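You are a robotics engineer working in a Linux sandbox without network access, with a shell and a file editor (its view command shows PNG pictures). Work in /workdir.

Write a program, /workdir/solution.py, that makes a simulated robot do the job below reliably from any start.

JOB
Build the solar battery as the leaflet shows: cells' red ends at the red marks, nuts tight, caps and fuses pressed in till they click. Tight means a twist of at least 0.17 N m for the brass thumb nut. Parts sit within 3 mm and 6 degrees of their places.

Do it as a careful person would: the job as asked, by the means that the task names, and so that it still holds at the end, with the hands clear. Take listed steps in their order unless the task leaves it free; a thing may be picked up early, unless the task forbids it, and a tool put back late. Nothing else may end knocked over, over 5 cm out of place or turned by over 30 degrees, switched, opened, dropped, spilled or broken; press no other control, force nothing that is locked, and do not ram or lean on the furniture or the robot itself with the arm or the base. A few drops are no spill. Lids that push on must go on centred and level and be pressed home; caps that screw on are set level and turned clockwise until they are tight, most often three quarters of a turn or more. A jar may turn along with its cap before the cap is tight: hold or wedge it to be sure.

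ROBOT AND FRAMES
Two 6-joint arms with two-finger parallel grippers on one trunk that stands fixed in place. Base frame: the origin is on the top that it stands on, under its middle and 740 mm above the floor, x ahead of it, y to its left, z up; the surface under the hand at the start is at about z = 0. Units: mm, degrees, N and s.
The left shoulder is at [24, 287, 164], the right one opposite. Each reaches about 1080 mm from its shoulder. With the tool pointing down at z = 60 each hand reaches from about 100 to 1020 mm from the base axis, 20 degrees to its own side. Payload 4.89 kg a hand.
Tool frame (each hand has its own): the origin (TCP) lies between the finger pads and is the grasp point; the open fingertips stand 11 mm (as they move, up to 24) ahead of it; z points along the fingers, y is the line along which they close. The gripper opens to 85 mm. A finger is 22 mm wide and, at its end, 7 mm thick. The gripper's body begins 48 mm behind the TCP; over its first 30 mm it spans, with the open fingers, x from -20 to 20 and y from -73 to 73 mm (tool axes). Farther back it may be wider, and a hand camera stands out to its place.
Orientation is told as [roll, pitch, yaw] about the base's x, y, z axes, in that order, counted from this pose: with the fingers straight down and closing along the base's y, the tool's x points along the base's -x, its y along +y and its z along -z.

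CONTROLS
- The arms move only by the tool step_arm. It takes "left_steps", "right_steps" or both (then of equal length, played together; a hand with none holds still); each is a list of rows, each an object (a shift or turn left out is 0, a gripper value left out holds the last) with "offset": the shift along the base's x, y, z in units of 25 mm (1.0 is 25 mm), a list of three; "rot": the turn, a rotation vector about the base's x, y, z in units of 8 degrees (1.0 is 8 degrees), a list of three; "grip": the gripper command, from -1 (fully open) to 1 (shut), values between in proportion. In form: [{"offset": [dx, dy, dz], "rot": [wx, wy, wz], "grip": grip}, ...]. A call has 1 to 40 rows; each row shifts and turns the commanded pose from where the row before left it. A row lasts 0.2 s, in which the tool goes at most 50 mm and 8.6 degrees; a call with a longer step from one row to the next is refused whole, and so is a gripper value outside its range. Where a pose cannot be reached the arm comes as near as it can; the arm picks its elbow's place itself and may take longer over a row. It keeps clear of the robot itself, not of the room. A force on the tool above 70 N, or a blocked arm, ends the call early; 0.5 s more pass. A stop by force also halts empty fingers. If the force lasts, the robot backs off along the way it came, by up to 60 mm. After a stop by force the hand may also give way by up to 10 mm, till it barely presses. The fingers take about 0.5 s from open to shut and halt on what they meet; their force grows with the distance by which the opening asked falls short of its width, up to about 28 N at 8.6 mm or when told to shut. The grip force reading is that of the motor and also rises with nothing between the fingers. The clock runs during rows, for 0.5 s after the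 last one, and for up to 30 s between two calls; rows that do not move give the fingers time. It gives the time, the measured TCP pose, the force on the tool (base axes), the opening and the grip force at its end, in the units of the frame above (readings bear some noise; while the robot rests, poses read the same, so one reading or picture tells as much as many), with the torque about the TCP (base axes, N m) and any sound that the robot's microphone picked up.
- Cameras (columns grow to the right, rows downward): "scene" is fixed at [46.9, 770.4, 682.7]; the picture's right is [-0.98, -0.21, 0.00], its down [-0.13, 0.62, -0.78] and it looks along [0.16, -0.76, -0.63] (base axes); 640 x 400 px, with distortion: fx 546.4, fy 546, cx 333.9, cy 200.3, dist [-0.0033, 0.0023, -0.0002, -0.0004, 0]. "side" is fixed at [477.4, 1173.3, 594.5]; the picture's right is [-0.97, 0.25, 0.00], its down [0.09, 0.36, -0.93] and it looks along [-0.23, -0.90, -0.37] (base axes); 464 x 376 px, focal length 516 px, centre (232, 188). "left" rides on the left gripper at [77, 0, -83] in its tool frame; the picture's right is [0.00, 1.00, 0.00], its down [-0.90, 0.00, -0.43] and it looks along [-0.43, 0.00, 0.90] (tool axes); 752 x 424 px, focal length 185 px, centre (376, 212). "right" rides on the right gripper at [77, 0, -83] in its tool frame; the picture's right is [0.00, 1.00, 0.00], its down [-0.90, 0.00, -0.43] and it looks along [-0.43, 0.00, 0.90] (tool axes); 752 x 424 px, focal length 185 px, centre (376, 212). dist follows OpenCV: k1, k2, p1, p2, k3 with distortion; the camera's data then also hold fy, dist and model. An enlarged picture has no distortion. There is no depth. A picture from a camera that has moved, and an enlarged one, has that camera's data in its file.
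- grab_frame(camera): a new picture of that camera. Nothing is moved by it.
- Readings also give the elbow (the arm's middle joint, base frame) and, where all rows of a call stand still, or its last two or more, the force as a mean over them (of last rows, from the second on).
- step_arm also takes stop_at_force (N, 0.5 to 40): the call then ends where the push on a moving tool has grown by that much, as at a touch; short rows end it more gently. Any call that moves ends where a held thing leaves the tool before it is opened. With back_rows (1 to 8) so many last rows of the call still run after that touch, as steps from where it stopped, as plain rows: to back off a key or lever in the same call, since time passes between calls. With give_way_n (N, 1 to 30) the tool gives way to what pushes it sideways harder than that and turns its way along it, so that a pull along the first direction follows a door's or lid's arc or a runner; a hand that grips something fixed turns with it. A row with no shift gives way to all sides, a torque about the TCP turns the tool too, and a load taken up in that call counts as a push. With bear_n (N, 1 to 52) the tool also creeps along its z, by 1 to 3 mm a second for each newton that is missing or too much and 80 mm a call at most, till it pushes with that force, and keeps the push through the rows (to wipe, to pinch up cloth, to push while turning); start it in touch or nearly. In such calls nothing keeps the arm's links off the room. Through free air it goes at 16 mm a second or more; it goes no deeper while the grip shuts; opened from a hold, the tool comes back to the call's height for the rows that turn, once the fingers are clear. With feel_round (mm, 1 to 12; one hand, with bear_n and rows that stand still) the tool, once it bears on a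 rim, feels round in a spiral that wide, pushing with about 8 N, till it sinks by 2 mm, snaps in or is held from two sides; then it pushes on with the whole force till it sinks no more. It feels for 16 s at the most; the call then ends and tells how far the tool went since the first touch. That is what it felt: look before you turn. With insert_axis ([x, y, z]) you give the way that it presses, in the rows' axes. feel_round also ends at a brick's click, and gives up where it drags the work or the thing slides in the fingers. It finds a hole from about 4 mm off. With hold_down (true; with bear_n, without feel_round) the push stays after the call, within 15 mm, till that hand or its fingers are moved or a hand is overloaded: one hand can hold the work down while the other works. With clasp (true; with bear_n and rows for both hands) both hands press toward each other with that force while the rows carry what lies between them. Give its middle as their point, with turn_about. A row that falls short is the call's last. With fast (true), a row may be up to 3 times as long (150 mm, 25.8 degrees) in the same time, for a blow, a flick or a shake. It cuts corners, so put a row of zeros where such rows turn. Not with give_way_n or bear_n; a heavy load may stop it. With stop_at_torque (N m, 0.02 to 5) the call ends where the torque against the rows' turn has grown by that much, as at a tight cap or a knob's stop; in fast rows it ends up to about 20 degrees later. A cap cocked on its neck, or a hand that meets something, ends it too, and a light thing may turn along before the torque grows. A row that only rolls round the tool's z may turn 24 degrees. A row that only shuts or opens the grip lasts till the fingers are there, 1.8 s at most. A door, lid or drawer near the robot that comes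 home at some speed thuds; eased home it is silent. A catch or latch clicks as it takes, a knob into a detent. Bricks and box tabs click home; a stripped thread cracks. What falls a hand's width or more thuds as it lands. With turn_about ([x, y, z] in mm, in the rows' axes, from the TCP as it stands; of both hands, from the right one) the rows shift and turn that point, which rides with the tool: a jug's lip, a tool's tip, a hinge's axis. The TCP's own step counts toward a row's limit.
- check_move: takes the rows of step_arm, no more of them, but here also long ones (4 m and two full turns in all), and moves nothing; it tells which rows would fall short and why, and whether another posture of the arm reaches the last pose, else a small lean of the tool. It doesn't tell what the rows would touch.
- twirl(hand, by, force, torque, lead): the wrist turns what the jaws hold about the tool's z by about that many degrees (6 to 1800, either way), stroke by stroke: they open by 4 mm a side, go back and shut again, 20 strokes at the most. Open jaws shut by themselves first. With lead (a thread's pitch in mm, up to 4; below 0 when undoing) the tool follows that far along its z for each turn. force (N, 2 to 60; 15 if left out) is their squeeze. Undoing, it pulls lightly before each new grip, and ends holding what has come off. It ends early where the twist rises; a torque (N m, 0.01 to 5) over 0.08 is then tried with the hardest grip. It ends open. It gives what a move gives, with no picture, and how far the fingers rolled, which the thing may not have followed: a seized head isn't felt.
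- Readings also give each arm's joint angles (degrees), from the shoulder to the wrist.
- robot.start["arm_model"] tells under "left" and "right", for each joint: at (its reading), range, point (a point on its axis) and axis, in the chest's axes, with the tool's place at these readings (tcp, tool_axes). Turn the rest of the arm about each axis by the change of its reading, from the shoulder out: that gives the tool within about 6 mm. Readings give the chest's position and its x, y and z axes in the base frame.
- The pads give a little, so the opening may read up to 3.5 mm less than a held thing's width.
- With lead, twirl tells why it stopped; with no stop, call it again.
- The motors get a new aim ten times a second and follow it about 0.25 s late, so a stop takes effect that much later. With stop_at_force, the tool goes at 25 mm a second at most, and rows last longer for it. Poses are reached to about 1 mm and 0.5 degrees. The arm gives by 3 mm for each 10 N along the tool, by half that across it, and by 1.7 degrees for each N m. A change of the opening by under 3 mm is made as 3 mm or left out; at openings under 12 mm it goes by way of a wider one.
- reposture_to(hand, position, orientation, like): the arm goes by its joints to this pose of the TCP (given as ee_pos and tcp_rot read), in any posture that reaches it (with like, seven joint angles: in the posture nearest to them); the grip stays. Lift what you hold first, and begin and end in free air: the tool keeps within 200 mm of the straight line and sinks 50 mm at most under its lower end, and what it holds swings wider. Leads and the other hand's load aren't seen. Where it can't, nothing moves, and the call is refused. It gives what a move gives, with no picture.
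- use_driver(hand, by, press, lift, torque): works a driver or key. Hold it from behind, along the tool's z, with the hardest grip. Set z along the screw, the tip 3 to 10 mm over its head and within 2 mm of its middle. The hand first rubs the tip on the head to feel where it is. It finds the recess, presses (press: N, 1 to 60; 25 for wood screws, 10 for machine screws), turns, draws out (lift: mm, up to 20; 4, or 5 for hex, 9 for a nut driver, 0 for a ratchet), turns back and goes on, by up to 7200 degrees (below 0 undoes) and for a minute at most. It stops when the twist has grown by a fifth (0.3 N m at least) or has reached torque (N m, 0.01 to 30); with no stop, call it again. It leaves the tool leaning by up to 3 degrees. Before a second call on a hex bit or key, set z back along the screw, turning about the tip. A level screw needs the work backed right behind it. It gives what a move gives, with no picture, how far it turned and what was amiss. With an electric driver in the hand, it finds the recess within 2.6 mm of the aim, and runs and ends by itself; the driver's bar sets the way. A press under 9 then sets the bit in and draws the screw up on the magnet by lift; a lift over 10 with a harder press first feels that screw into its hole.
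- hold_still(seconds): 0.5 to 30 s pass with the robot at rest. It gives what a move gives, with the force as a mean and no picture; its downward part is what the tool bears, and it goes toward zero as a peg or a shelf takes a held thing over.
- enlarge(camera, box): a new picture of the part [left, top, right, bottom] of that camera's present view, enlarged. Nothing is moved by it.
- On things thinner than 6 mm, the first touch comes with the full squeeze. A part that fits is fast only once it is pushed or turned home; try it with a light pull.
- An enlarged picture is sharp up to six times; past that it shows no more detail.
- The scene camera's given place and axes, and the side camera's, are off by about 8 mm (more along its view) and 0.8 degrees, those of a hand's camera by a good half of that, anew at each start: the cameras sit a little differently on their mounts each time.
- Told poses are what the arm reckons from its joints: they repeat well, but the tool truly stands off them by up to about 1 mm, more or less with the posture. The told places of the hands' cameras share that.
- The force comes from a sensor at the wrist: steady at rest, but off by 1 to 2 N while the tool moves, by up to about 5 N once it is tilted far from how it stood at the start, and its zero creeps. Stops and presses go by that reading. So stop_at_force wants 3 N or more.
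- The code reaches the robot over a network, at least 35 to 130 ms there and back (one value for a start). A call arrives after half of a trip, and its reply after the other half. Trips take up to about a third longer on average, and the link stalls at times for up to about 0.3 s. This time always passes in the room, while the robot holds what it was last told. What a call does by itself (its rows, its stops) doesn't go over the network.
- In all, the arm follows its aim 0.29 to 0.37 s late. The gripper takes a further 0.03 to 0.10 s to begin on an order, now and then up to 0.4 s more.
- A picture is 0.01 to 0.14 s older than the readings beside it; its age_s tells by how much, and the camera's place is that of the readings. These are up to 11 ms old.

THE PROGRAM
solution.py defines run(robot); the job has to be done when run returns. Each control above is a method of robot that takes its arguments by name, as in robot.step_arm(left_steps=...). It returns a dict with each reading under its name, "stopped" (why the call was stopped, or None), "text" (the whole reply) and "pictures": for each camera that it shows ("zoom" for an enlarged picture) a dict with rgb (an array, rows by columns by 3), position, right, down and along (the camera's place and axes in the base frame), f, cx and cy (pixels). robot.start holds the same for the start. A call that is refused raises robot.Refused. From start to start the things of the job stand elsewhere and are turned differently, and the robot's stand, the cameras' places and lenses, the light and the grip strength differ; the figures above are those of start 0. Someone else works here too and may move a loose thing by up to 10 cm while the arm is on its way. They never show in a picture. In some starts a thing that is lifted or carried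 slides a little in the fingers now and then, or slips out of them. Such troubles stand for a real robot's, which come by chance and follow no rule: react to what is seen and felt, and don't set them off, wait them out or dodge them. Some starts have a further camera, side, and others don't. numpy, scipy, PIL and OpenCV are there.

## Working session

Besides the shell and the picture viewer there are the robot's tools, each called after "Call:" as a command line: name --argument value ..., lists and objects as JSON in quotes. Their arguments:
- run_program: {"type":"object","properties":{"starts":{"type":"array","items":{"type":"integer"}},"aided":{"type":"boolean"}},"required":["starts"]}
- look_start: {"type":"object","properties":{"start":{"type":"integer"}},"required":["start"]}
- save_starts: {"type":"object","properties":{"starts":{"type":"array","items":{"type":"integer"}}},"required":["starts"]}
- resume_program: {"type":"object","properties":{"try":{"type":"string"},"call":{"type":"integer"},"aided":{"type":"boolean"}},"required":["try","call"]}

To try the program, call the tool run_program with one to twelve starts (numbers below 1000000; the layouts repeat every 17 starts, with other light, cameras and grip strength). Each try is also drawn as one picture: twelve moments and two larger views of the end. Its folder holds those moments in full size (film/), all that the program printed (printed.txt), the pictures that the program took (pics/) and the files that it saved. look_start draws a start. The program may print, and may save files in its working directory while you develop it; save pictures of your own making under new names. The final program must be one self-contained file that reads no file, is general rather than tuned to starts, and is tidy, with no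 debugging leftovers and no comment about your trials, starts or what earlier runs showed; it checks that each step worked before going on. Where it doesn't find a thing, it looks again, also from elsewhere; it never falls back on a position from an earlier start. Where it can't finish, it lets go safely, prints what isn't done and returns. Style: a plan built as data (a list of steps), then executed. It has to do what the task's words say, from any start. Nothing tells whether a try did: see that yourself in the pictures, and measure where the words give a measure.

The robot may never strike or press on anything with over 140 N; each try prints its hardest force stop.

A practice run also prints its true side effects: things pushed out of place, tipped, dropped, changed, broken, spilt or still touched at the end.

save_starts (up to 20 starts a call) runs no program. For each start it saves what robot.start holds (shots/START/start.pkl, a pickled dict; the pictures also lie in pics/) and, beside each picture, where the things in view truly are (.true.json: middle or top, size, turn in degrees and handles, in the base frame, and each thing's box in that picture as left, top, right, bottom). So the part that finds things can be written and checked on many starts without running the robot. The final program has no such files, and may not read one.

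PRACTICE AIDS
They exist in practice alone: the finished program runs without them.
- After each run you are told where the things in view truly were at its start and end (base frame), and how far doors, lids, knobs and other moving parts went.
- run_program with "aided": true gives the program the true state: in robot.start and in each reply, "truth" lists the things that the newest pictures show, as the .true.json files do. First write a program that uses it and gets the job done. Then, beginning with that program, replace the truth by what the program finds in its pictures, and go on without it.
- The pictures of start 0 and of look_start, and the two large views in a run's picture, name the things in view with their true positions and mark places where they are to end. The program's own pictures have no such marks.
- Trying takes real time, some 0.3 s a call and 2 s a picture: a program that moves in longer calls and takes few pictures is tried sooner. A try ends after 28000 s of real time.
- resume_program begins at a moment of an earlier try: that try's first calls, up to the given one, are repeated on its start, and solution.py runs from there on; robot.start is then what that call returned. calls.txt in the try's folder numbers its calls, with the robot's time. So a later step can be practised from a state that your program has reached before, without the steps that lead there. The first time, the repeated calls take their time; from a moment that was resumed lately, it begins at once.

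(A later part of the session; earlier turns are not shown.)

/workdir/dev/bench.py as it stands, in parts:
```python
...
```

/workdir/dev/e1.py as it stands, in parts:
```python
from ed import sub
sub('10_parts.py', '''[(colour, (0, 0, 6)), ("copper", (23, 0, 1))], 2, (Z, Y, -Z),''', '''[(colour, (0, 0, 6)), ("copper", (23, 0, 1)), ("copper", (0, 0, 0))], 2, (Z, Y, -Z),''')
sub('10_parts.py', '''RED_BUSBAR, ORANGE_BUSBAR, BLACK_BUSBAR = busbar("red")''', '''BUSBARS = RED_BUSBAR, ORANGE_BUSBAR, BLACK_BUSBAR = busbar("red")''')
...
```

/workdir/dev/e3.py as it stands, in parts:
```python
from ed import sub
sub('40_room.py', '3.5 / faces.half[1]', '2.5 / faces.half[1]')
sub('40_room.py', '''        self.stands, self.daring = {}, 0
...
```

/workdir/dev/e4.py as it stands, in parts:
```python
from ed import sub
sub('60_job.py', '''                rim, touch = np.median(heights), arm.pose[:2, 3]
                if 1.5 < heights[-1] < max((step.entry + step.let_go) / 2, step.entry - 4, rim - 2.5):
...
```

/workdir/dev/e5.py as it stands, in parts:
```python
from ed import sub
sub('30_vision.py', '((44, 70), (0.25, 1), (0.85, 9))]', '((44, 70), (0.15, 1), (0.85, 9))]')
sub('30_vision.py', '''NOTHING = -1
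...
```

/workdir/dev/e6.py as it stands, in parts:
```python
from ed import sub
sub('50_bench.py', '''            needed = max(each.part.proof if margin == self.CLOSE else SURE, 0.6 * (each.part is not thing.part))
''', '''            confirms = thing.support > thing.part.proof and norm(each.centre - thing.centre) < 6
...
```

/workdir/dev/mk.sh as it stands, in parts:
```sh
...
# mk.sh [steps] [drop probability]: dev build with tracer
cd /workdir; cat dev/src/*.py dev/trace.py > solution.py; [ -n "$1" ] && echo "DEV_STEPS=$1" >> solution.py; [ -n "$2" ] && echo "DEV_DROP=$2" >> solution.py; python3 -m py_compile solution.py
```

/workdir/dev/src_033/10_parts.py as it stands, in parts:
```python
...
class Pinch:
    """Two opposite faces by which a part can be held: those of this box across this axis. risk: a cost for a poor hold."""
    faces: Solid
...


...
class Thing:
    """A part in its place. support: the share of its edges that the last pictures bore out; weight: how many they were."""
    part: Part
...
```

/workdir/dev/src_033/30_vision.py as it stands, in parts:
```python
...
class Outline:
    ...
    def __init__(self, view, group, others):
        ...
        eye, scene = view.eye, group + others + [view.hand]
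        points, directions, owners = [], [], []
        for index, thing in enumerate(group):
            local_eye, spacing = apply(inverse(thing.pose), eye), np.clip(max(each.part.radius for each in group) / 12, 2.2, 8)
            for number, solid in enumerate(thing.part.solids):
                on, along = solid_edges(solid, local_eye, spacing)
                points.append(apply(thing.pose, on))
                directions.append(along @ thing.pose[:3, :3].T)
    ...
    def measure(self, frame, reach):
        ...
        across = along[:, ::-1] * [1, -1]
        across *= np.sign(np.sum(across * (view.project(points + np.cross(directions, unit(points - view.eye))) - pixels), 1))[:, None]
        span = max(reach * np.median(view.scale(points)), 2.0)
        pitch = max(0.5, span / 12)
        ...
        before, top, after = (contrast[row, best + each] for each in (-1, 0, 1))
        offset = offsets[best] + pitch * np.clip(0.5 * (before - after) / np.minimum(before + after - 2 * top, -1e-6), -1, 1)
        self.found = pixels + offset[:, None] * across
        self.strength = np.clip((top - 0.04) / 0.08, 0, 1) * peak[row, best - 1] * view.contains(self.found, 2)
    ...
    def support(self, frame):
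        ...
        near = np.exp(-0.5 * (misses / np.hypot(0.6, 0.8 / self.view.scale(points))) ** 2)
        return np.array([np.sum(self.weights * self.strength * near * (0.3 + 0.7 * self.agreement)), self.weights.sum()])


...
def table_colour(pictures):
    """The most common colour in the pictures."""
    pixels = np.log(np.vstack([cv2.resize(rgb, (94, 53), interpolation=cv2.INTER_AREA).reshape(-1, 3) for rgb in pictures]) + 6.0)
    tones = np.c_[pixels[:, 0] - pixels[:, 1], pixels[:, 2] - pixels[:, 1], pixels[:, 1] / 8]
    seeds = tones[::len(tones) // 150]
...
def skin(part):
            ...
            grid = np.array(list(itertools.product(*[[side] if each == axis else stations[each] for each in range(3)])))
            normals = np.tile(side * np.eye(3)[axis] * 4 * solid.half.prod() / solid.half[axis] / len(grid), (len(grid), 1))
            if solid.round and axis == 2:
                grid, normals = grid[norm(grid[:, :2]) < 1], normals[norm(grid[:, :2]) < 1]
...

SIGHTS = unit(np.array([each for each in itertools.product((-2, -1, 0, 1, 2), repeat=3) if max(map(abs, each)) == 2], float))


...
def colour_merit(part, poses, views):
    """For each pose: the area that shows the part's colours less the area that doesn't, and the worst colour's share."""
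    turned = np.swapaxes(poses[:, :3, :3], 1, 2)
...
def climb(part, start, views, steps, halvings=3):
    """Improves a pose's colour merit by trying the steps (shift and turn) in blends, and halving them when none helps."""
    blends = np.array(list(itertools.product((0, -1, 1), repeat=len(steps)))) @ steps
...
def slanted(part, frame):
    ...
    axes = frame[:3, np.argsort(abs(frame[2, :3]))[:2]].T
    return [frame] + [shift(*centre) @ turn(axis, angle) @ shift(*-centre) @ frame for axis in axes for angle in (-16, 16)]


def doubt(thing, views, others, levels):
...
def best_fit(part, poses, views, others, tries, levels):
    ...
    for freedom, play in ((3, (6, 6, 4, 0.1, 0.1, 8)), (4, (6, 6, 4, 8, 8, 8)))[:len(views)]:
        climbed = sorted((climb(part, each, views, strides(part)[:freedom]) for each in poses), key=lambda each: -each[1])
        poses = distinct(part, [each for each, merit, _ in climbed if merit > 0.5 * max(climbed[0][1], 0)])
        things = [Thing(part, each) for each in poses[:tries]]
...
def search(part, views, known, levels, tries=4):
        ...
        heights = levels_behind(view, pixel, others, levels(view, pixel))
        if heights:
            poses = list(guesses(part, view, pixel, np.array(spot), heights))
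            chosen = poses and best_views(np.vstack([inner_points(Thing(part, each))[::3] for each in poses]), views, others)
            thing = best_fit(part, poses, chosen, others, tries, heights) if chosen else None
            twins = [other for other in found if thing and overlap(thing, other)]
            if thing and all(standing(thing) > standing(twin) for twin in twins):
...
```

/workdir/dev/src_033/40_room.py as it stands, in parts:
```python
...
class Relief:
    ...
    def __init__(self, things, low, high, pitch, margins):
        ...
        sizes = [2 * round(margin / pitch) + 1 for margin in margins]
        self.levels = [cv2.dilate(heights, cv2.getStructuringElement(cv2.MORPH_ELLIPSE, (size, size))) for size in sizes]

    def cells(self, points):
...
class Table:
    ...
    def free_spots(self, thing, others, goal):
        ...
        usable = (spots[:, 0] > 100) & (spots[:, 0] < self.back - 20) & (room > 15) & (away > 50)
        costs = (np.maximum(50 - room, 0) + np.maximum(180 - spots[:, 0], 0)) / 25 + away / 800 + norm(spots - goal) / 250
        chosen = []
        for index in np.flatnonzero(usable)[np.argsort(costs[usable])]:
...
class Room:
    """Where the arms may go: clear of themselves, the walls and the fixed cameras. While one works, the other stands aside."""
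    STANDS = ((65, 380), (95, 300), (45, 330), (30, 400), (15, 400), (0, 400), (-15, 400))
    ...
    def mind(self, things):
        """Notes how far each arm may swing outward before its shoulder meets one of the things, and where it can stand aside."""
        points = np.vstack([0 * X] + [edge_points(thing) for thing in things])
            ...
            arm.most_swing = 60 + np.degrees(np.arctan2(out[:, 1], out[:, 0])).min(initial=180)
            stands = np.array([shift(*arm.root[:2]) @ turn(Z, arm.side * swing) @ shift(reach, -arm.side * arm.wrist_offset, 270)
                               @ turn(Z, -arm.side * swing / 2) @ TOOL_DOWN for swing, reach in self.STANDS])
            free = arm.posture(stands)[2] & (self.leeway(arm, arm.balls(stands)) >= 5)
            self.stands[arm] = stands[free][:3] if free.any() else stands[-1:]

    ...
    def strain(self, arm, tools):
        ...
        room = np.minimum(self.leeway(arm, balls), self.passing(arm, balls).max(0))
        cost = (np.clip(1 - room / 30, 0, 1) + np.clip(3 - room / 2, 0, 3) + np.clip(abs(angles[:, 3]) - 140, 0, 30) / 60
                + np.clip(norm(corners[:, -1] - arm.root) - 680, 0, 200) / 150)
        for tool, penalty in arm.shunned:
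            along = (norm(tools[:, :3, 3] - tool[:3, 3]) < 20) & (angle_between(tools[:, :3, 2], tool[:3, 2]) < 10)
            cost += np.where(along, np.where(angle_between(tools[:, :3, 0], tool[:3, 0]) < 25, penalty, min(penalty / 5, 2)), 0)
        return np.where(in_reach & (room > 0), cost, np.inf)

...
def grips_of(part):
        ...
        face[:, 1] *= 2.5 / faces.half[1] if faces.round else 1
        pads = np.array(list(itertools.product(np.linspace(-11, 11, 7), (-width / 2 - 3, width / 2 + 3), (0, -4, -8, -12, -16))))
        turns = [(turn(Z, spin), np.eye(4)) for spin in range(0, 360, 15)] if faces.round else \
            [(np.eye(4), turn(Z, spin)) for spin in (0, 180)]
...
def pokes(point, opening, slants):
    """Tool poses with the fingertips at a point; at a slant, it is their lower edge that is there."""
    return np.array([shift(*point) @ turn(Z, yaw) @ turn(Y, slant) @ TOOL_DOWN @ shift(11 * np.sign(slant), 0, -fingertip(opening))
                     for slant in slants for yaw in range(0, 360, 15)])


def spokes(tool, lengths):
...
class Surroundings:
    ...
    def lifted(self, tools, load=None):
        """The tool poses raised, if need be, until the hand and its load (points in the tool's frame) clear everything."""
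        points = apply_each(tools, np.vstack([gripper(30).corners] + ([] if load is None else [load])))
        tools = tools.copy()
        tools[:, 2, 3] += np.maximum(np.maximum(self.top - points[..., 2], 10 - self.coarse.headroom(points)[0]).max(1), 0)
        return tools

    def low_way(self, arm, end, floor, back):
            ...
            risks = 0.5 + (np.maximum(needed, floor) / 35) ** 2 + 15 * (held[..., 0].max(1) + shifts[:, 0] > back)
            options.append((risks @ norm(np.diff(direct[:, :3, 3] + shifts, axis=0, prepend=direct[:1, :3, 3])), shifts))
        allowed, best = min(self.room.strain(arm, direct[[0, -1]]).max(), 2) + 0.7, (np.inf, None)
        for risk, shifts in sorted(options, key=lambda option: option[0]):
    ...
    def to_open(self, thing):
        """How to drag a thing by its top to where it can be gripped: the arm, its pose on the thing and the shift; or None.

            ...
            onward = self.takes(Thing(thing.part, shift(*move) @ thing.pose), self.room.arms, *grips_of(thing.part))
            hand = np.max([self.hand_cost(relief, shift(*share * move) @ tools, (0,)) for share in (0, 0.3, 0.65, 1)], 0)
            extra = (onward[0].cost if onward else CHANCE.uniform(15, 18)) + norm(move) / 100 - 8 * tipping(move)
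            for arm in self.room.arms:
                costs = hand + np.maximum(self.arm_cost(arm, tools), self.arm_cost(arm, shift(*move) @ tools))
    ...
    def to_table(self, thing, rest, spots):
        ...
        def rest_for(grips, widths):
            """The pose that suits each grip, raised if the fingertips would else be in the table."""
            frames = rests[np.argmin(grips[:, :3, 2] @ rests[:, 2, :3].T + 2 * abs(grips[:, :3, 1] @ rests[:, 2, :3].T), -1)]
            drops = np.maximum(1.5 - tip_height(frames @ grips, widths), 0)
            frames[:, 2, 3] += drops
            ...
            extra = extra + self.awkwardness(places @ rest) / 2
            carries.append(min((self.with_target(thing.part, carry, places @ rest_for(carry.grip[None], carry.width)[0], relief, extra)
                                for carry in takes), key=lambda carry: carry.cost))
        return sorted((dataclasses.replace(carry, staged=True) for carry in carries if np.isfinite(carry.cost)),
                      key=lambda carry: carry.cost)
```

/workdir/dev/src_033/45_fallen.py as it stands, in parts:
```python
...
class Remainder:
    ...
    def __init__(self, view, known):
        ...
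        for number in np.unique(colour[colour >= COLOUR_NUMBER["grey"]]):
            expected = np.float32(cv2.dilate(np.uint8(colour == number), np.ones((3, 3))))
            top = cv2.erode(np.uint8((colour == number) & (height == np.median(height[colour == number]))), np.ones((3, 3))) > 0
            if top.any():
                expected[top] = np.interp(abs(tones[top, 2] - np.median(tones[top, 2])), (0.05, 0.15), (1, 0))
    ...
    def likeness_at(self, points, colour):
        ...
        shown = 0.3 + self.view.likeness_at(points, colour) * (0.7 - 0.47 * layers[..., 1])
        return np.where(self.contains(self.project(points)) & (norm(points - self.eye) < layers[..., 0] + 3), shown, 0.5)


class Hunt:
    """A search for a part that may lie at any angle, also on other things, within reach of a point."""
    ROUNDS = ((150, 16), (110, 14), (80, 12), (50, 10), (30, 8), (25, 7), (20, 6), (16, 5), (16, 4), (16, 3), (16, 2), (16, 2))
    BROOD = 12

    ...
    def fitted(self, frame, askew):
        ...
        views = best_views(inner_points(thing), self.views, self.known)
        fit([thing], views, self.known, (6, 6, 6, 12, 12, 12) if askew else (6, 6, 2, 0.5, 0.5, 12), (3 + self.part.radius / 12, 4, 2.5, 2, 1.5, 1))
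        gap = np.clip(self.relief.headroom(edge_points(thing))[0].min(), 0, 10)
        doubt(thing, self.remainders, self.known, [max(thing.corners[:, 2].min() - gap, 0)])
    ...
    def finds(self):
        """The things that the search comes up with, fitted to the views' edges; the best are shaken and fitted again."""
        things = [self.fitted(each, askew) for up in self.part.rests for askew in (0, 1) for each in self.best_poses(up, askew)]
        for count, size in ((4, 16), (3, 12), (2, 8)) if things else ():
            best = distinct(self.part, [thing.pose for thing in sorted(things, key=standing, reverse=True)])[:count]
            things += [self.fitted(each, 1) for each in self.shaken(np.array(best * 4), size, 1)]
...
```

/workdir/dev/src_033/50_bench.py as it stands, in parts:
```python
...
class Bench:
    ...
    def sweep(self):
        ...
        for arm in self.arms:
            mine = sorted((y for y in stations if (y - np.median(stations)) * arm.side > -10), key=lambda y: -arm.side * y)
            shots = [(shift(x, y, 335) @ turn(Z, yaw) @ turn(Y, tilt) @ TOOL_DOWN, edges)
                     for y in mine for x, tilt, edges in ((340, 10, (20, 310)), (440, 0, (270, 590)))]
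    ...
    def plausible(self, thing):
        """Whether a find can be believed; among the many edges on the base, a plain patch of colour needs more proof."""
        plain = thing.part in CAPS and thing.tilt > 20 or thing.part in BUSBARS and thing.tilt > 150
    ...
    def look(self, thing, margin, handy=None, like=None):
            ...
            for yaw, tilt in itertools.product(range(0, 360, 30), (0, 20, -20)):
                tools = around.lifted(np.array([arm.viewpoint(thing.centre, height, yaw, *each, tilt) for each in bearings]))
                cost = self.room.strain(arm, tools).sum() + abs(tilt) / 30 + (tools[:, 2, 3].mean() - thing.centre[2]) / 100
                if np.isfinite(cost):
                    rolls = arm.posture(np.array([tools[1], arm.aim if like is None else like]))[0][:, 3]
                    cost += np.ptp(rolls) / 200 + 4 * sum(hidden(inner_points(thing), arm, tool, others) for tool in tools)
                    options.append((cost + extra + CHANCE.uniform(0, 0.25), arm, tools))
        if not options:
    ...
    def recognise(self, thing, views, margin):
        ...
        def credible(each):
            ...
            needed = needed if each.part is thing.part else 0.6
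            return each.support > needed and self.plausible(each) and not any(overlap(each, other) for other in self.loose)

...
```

```bash
cd /workdir/dev; cat > e40.py <<'E'
from ed import sub
import glob,re
f='10_parts.py'
sub(f,'''"""Two opposite faces by which a part can be held: those of this box across this axis. risk: a cost for a poor hold."""''',
 '''"""Two opposite faces to hold a part by: those of this box across this axis. risk: a cost for a poor hold."""''')
sub(f,'''"""A part in its place. support: the share of its edges that the last pictures bore out; weight: how many they were."""''',
 '''"""A part in its place. support: the share of its edges that the last pictures bore out; weight: their number."""''')
f='30_vision.py'
sub(f,'''        points, directions, owners = [], [], []
        for index, thing in enumerate(group):
            local_eye, spacing = apply(inverse(thing.pose), eye), np.clip(max(each.part.radius for each in group) / 12, 2.2, 8)
            for number, solid in enumerate(thing.part.solids):
                on, along = solid_edges(solid, local_eye, spacing)
''','''        spacing = np.clip(max(each.part.radius for each in group) / 12, 2.2, 8)
        points, directions, owners = [], [], []
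        for index, thing in enumerate(group):
            local_eye = apply(inverse(thing.pose), eye)
            for number, solid in enumerate(thing.part.solids):
                on, along = solid_edges(solid, local_eye, spacing)
''')
sub(f,'''        across *= np.sign(np.sum(across * (view.project(points + np.cross(directions, unit(points - view.eye))) - pixels), 1))[:, None]
''','''        beside = view.project(points + np.cross(directions, unit(points - view.eye)))
        across *= np.sign(np.sum(across * (beside - pixels), 1))[:, None]
''')
sub(f,'''        offset = offsets[best] + pitch * np.clip(0.5 * (before - after) / np.minimum(before + after - 2 * top, -1e-6), -1, 1)
''','''        bend = np.minimum(before + after - 2 * top, -1e-6)
        offset = offsets[best] + pitch * np.clip(0.5 * (before - after) / bend, -1, 1)
''')
sub(f,'''        return np.array([np.sum(self.weights * self.strength * near * (0.3 + 0.7 * self.agreement)), self.weights.sum()])
''','''        borne = self.weights * self.strength * near * (0.3 + 0.7 * self.agreement)
        return np.array([borne.sum(), self.weights.sum()])
''')
sub(f,'''    pixels = np.log(np.vstack([cv2.resize(rgb, (94, 53), interpolation=cv2.INTER_AREA).reshape(-1, 3) for rgb in pictures]) + 6.0)
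''','''    small = [cv2.resize(rgb, (94, 53), interpolation=cv2.INTER_AREA) for rgb in pictures]
    pixels = np.log(np.reshape(small, (-1, 3)) + 6.0)
''')
sub(f,'''            normals = np.tile(side * np.eye(3)[axis] * 4 * solid.half.prod() / solid.half[axis] / len(grid), (len(grid), 1))
''','''            area = 4 * solid.half.prod() / solid.half[axis]
            normals = np.tile(side * np.eye(3)[axis] * area / len(grid), (len(grid), 1))
''')
sub(f,'''SIGHTS = unit(np.array([each for each in itertools.product((-2, -1, 0, 1, 2), repeat=3) if max(map(abs, each)) == 2], float))
''','''SIGHTS = unit(np.array([each for each in itertools.product(range(-2, 3), repeat=3) if max(map(abs, each)) == 2], float))
''')
sub(f,'''"""For each pose: the area that shows the part's colours less the area that doesn't, and the worst colour's share."""''',
 '''"""For each pose: the area that shows the part's colours less that which doesn't, and the worst colour's share."""''')
sub(f,'''"""Improves a pose's colour merit by trying the steps (shift and turn) in blends, and halving them when none helps."""''',
 '''"""Improves a pose's colour merit by trying blends of the steps (shift and turn), halved when none helps."""''')
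sub(f,'''    return [frame] + [shift(*centre) @ turn(axis, angle) @ shift(*-centre) @ frame for axis in axes for angle in (-16, 16)]
''','''    return [frame] + [shift(*centre) @ turn(axis, angle) @ shift(*-centre) @ frame
                      for axis in axes for angle in (-16, 16)]
''')
sub(f,'''        climbed = sorted((climb(part, each, views, strides(part)[:freedom]) for each in poses), key=lambda each: -each[1])
''','''        climbed = [climb(part, each, views, strides(part)[:freedom]) for each in poses]
        climbed.sort(key=lambda each: -each[1])
''')
sub(f,'''        if heights:
            poses = list(guesses(part, view, pixel, np.array(spot), heights))
            chosen = poses and best_views(np.vstack([inner_points(Thing(part, each))[::3] for each in poses]), views, others)
''','''        poses = list(guesses(part, view, pixel, np.array(spot), heights))
        if poses:
            chosen = best_views(np.vstack([inner_points(Thing(part, each))[::3] for each in poses]), views, others)
''')
f='40_room.py'
sub(f,'''        self.levels = [cv2.dilate(heights, cv2.getStructuringElement(cv2.MORPH_ELLIPSE, (size, size))) for size in sizes]
''','''        discs = [cv2.getStructuringElement(cv2.MORPH_ELLIPSE, (size, size)) for size in sizes]
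        self.levels = [cv2.dilate(heights, each) for each in discs]
''')
sub(f,'''        costs = (np.maximum(50 - room, 0) + np.maximum(180 - spots[:, 0], 0)) / 25 + away / 800 + norm(spots - goal) / 250
''','''        cramped = np.maximum(50 - room, 0) + np.maximum(180 - spots[:, 0], 0)
        costs = cramped / 25 + away / 800 + norm(spots - goal) / 250
''')
sub(f,'''"""Where the arms may go: clear of themselves, the walls and the fixed cameras. While one works, the other stands aside."""''',
 '''"""Where the arms may go: clear of themselves, the walls and the fixed cameras. The idle arm stands aside."""''')
sub(f,'''"""Notes how far each arm may swing outward before its shoulder meets one of the things, and where it can stand aside."""''',
 '''"""Notes how far each arm may swing outward before its shoulder meets a thing, and where it can stand aside."""''')
sub(f,'''            stands = np.array([shift(*arm.root[:2]) @ turn(Z, arm.side * swing) @ shift(reach, -arm.side * arm.wrist_offset, 270)
                               @ turn(Z, -arm.side * swing / 2) @ TOOL_DOWN for swing, reach in self.STANDS])
''','''            stands = np.array([shift(*arm.root[:2]) @ turn(Z, arm.side * swing)
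                               @ shift(reach, -arm.side * arm.wrist_offset, 270)
                               @ turn(Z, -arm.side * swing / 2) @ TOOL_DOWN for swing, reach in self.STANDS])
''')
sub(f,'''        cost = (np.clip(1 - room / 30, 0, 1) + np.clip(3 - room / 2, 0, 3) + np.clip(abs(angles[:, 3]) - 140, 0, 30) / 60
''','''        cost = (np.clip(1 - room / 30, 0, 1) + np.clip(3 - room / 2, 0, 3)
                + np.clip(abs(angles[:, 3]) - 140, 0, 30) / 60
''')
sub(f,'''            cost += np.where(along, np.where(angle_between(tools[:, :3, 0], tool[:3, 0]) < 25, penalty, min(penalty / 5, 2)), 0)
''','''            turned_alike = angle_between(tools[:, :3, 0], tool[:3, 0]) < 25
            cost += np.where(along, np.where(turned_alike, penalty, min(penalty / 5, 2)), 0)
''')
sub(f,'''        pads = np.array(list(itertools.product(np.linspace(-11, 11, 7), (-width / 2 - 3, width / 2 + 3), (0, -4, -8, -12, -16))))
''','''        pads = np.array([(x, side * (width / 2 + 3), -z) for x in np.linspace(-11, 11, 7)
                         for side in (-1, 1) for z in range(0, 17, 4)])
''')
sub(f,'''    return np.array([shift(*point) @ turn(Z, yaw) @ turn(Y, slant) @ TOOL_DOWN @ shift(11 * np.sign(slant), 0, -fingertip(opening))
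                     for slant in slants for yaw in range(0, 360, 15)])
''','''    return np.array([shift(*point) @ turn(Z, yaw) @ turn(Y, slant) @ TOOL_DOWN
                     @ shift(11 * np.sign(slant), 0, -fingertip(opening))
                     for slant in slants for yaw in range(0, 360, 15)])
''')
sub(f,'''"""The tool poses raised, if need be, until the hand and its load (points in the tool's frame) clear everything."""''',
 '''"""The tool poses raised, if need be, until the hand and its load (points in the tool's frame) clear all."""''')
sub(f,'''        tools = tools.copy()
        tools[:, 2, 3] += np.maximum(np.maximum(self.top - points[..., 2], 10 - self.coarse.headroom(points)[0]).max(1), 0)
''','''        lacking = np.maximum(self.top - points[..., 2], 10 - self.coarse.headroom(points)[0])
        tools = tools.copy()
        tools[:, 2, 3] += np.maximum(lacking.max(1), 0)
''')
sub(f,'''            options.append((risks @ norm(np.diff(direct[:, :3, 3] + shifts, axis=0, prepend=direct[:1, :3, 3])), shifts))
''','''            lengths = norm(np.diff(direct[:, :3, 3] + shifts, axis=0, prepend=direct[:1, :3, 3]))
            options.append((risks @ lengths, shifts))
''')
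sub(f,'''"""How to drag a thing by its top to where it can be gripped: the arm, its pose on the thing and the shift; or None.''',
 '''"""How to drag a thing by its top to where it can be gripped: the arm, its pose and the shift; or None.''')
sub(f,'''            hand = np.max([self.hand_cost(relief, shift(*share * move) @ tools, (0,)) for share in (0, 0.3, 0.65, 1)], 0)
''','''            hand = np.max([self.hand_cost(relief, shift(*share * move) @ tools, (0,))
                           for share in (0, 0.3, 0.65, 1)], 0)
''')
sub(f,'''            frames = rests[np.argmin(grips[:, :3, 2] @ rests[:, 2, :3].T + 2 * abs(grips[:, :3, 1] @ rests[:, 2, :3].T), -1)]
''','''            ups = rests[:, 2, :3].T
            frames = rests[np.argmin(grips[:, :3, 2] @ ups + 2 * abs(grips[:, :3, 1] @ ups), -1)]
''')
sub(f,'''            carries.append(min((self.with_target(thing.part, carry, places @ rest_for(carry.grip[None], carry.width)[0], relief, extra)
                                for carry in takes), key=lambda carry: carry.cost))
''','''            ways = [self.with_target(thing.part, carry, places @ rest_for(carry.grip[None], carry.width)[0],
                                     relief, extra) for carry in takes]
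            carries.append(min(ways, key=lambda carry: carry.cost))
''')
f='45_fallen.py'
sub(f,'''            expected = np.float32(cv2.dilate(np.uint8(colour == number), np.ones((3, 3))))
            top = cv2.erode(np.uint8((colour == number) & (height == np.median(height[colour == number]))), np.ones((3, 3))) > 0
''','''            patch = colour == number
            expected = np.float32(cv2.dilate(np.uint8(patch), np.ones((3, 3))))
            top = cv2.erode(np.uint8(patch & (height == np.median(height[patch]))), np.ones((3, 3))) > 0
''')
sub(f,'''        return np.where(self.contains(self.project(points)) & (norm(points - self.eye) < layers[..., 0] + 3), shown, 0.5)
''','''        in_sight = self.contains(self.project(points)) & (norm(points - self.eye) < layers[..., 0] + 3)
        return np.where(in_sight, shown, 0.5)
''')
sub(f,'''(25, 7), (20, 6), (16, 5), (16, 4), (16, 3), (16, 2), (16, 2))''','''(25, 7), (20, 6),
              (16, 5), (16, 4), (16, 3), (16, 2), (16, 2))''')
sub(f,'''        fit([thing], views, self.known, (6, 6, 6, 12, 12, 12) if askew else (6, 6, 2, 0.5, 0.5, 12), (3 + self.part.radius / 12, 4, 2.5, 2, 1.5, 1))
''','''        play = (6, 6, 6, 12, 12, 12) if askew else (6, 6, 2, 0.5, 0.5, 12)
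        fit([thing], views, self.known, play, (3 + self.part.radius / 12, 4, 2.5, 2, 1.5, 1))
''')
sub(f,'''"""The things that the search comes up with, fitted to the views' edges; the best are shaken and fitted again."""''',
 '''"""What the search comes up with, fitted to the views' edges; the best are shaken and fitted again."""''')
sub(f,'''        things = [self.fitted(each, askew) for up in self.part.rests for askew in (0, 1) for each in self.best_poses(up, askew)]
''','''        things = [self.fitted(each, askew) for up in self.part.rests for askew in (0, 1)
                  for each in self.best_poses(up, askew)]
''')
f='50_bench.py'
sub(f,'''            mine = sorted((y for y in stations if (y - np.median(stations)) * arm.side > -10), key=lambda y: -arm.side * y)
''','''            mine = [y for y in stations[::-arm.side] if (y - np.median(stations)) * arm.side > -10]
''')
sub(f,'''"""Whether a find can be believed; among the many edges on the base, a plain patch of colour needs more proof."""''',
 '''"""Whether a find can be believed; among the base's many edges, a plain patch of colour needs more proof."""''')
sub(f,'''                tools = around.lifted(np.array([arm.viewpoint(thing.centre, height, yaw, *each, tilt) for each in bearings]))
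                cost = self.room.strain(arm, tools).sum() + abs(tilt) / 30 + (tools[:, 2, 3].mean() - thing.centre[2]) / 100
''','''                tools = np.array([arm.viewpoint(thing.centre, height, yaw, *each, tilt) for each in bearings])
                tools = around.lifted(tools)
                distance = tools[:, 2, 3].mean() - thing.centre[2]
                cost = self.room.strain(arm, tools).sum() + abs(tilt) / 30 + distance / 100
''')
sub(f,'''                    cost += np.ptp(rolls) / 200 + 4 * sum(hidden(inner_points(thing), arm, tool, others) for tool in tools)
''','''                    unseen = sum(hidden(inner_points(thing), arm, tool, others) for tool in tools)
                    cost += np.ptp(rolls) / 200 + 4 * unseen
''')
sub(f,'''            return each.support > needed and self.plausible(each) and not any(overlap(each, other) for other in self.loose)
''','''            new = not any(overlap(each, other) for other in self.loose)
            return each.support > needed and self.plausible(each) and new
''')
f='60_job.py'
sub(f,'''"""Takes a part to the step's seat or, if it lies badly for that, to a better place; tells whether it is mounted."""''',
 '''"""Takes a part to the step's seat or, if it lies badly, to a better place; tells whether it is mounted."""''')
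sub(f,'''"""Takes the held thing to a pose or just above it: by a low way, unless something unseen has been met on one."""''',
 '''"""Takes the held thing to a pose or just above it: by a low way, unless something unseen was met on one."""''')
sub(f,'''"""Empties the hand, if it can by putting what it holds back where it came from; else gives the thing that it lost."""''',
 '''"""Empties the hand by putting what it holds back where it came from; failing that, gives the lost thing."""''')
sub(f,'''        places = [above @ shift(*side * step.aside * (carry.target @ carry.grip)[:3, 1]) @ carry.target for side in (1, -1)]
''','''        sideways = (carry.target @ carry.grip)[:3, 1]
        places = [above @ shift(*side * step.aside * sideways) @ carry.target for side in (1, -1)]
''')
sub(f,'''            arm, tool = self.stand_over(self.seat(step)[:3, 3] * [1, 1, 0] + thing.corners[:, 2].max() * Z, arm, 0, False)
''','''            top = self.seat(step)[:3, 3] * [1, 1, 0] + thing.corners[:, 2].max() * Z
            arm, tool = self.stand_over(top, arm, 0, False)
''')
fs=sorted(glob.glob('src/*.py'))
for p in fs:
    s=open(p).read().strip('\n')+'\n'
    open(p,'w').write(s+('\n\n' if p!=fs[-1] else ''))
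E
PYTHONPATH=. python3 e40.py; awk 'length>120{print FILENAME":"FNR":"$0}' src/*.py; ./mk.sh; head -30 t18.py; head -20 t58.py
```

```text
"""survey benchmark against close-look results + truth"""
from bench import *
import json
D=lambda t:f"{t.part.name}({t.centre[0]:.0f},{t.centre[1]:.0f},{t.centre[2]:.0f} t{t.tilt:.0f} q{t.support:.2f})"
for n in (sys.argv[1:] or RUNS+['015_start0','015_start3','015_start12']):
    R=Run(n); idx=[]
    for i,v in enumerate(R.V):
        if v['by']!='sweep': break
        idx.append(i)
    V=[R.view(i) for i in idx]; w=next(w for e,w in R.E if e=='survey'); A,_=R.things(w); t0=time.process_time()
    T=Table(V); L=identify(FAMILIES,V,A,lambda v,q:{T.level(p)} if (p:=v.on_level(q,10))[0]<T.back-3 and abs(p[1]-A[0].centre[1])<620 else (),None)
    s=int(n.split('start')[1]); truth=truth_things(sum((json.load(open(f))['things'] for f in glob.glob(f'/workdir/shots/{s%17}/pics/*.true.json')),[]))
    want={p:sum(st.part is p for st in PLAN) for p in PARTS.values() if p is not BASE}
    print(n,'cpu',round(time.process_time()-t0),'back',T.back,len(T.fixtures),'min q',*[round(min([t.support for t in sorted([t for t in L if t.part is p],key=lambda t:-t.support)[:k]]or[0]),2) for p,k in want.items()])
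    print('   missed',[D(t) for t in truth if t.part is not BASE and not any(x.part is t.part and norm(x.centre-t.centre)<8 for x in L)],[p.name for p,k in want.items() if sum(t.part is p for t in L)<k])
    print('   extra',*[D(t) for p,k in want.items() for t in sorted([t for t in L if t.part is p],key=lambda t:-t.support)[k:]])
    print('   odd',*[D(t) for p,k in want.items() for t in sorted([t for t in L if t.part is p],key=lambda t:-t.support)[:k] if t.tilt>3])
"""recognise benchmark on the last close look of each recorded inspect"""
from tr import *
import re,dv
from multiprocessing import Pool
def one(d):
    R=Run(d.split('/')[-1]); out=[]; j=None; n=0; hunts=[0]
    f=Hunt.finds
    def g(s): hunts[0]+=1; return f(s)
    Hunt.finds=g; t00=time.process_time()
    for l in open(d+'/trace.txt'):
        m=re.match(r'\[c\d+ v(\d+)\]   inspect .*-> (.*?)\((.*?) t(\d+) .*q([\d.]+)',l)
        if m:
            i=int(m[1])-2; V=[R.view(i),R.view(i+1)]; c=np.array(eval(m[3])); w=R.V[i]['world']
            if j is None: j=off_job(R,w); tab=j.table
            A,L=R.things(w); j.base=A[0]; j.mounted={next(s for s in PLAN if s.label==l):t for (l,_,_),t in zip(w['mounted'],A[1:])}
            cand=[t for t in L if t.part.name==m[2] and norm(t.centre-c)<30]
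            if not cand: continue
            t=min(cand,key=lambda t:norm(t.centre-c)); j.loose=[x for x in L if x is not t]; h=hunts[0]; t0=time.process_time(); n+=1
            F=j.recognise(t,V,18); a=[x for x in F if x.part is t.part]; b=max(a,key=standing,default=None)
            if b is None or len(F)>1 or norm(b.centre-c)>1.5 or hunts[0]>h:
```

```bash
cd /workdir/dev; cat dv.py | head -20; (timeout 500 python3 t18.py 030_start172 030_start181 2>&1 | cut -c1-200) & (timeout 500 python3 t36.py '030_start17[23]' 0 2>&1 | tail -8 | cut -c1-200); wait
```

```text
"""offline helpers: load logs as Views, overlays"""
import pickle,sys,glob,time,numpy as np,cv2
sys.path.insert(0,'/workdir/dev')
from mont import mont,gam
for f in sorted(glob.glob('/workdir/dev/src/*.py')): exec(compile(open(f).read(),f,'exec'))
class FakeArm: pass
def load(path):
    L=pickle.load(open(path,'rb')); arms={}; V=[]
    for z in L:
        h=z['hand']; r=z['read']; T=pose(r[h+'_ee_pos'],Rotation.from_euler('xyz',r[h+'_tcp_rot'],degrees=True).as_matrix())@TOOL_DOWN
        if h not in arms: a=arms[h]=FakeArm(); a.name=h; a.mount=inverse(T)@camera_frame(z); a.table_colour=np.float32([90,95,90])
        a=arms[h]; a.pose=T; a.width=r[h+'_gripper_width']; v=View(a,z); v.tag=z.get('tag'); v.truth=z.get('truth') or []; V.append(v)
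    for h,a in arms.items(): a.table_colour=table_colour([v.rgb for v in V if v.arm is a])
    return V,arms
def draw(v,things,k=1,crop=None,others=None,group=False):
    im=gam(v.rgb); pts=[]
    for t in ([things] if group else [[t] for t in things]):
        o=Outline(v,t,[x for x in (others or things) if x not in t])
        if len(o.points): pts+=[(u,w) for u,w in zip(v.project(apply(t[0].pose,o.points)),o.weights)]
    off=np.zeros(2)
030_start172 cpu 28 back 548.0 3 min q 0.84 0.81 0.7 0.86 0.82 0.82 0.74 0.81 0.63 0.79 0.71
   missed [] []
   extra
   odd yellow fuse(506,-210,5 t90 q0.71)
030_start181 cpu 29 back 544.0 3 min q 0.8 0.88 0.72 0.84 0.79 0.8 0.61 0.91 0.76 0.78 0.76
   missed [] []
   extra black cap(559,-203,16 t90 q0.45)
   odd thumb nut(188,382,12 t90 q0.61) yellow fuse(501,-162,4 t90 q0.76)
```

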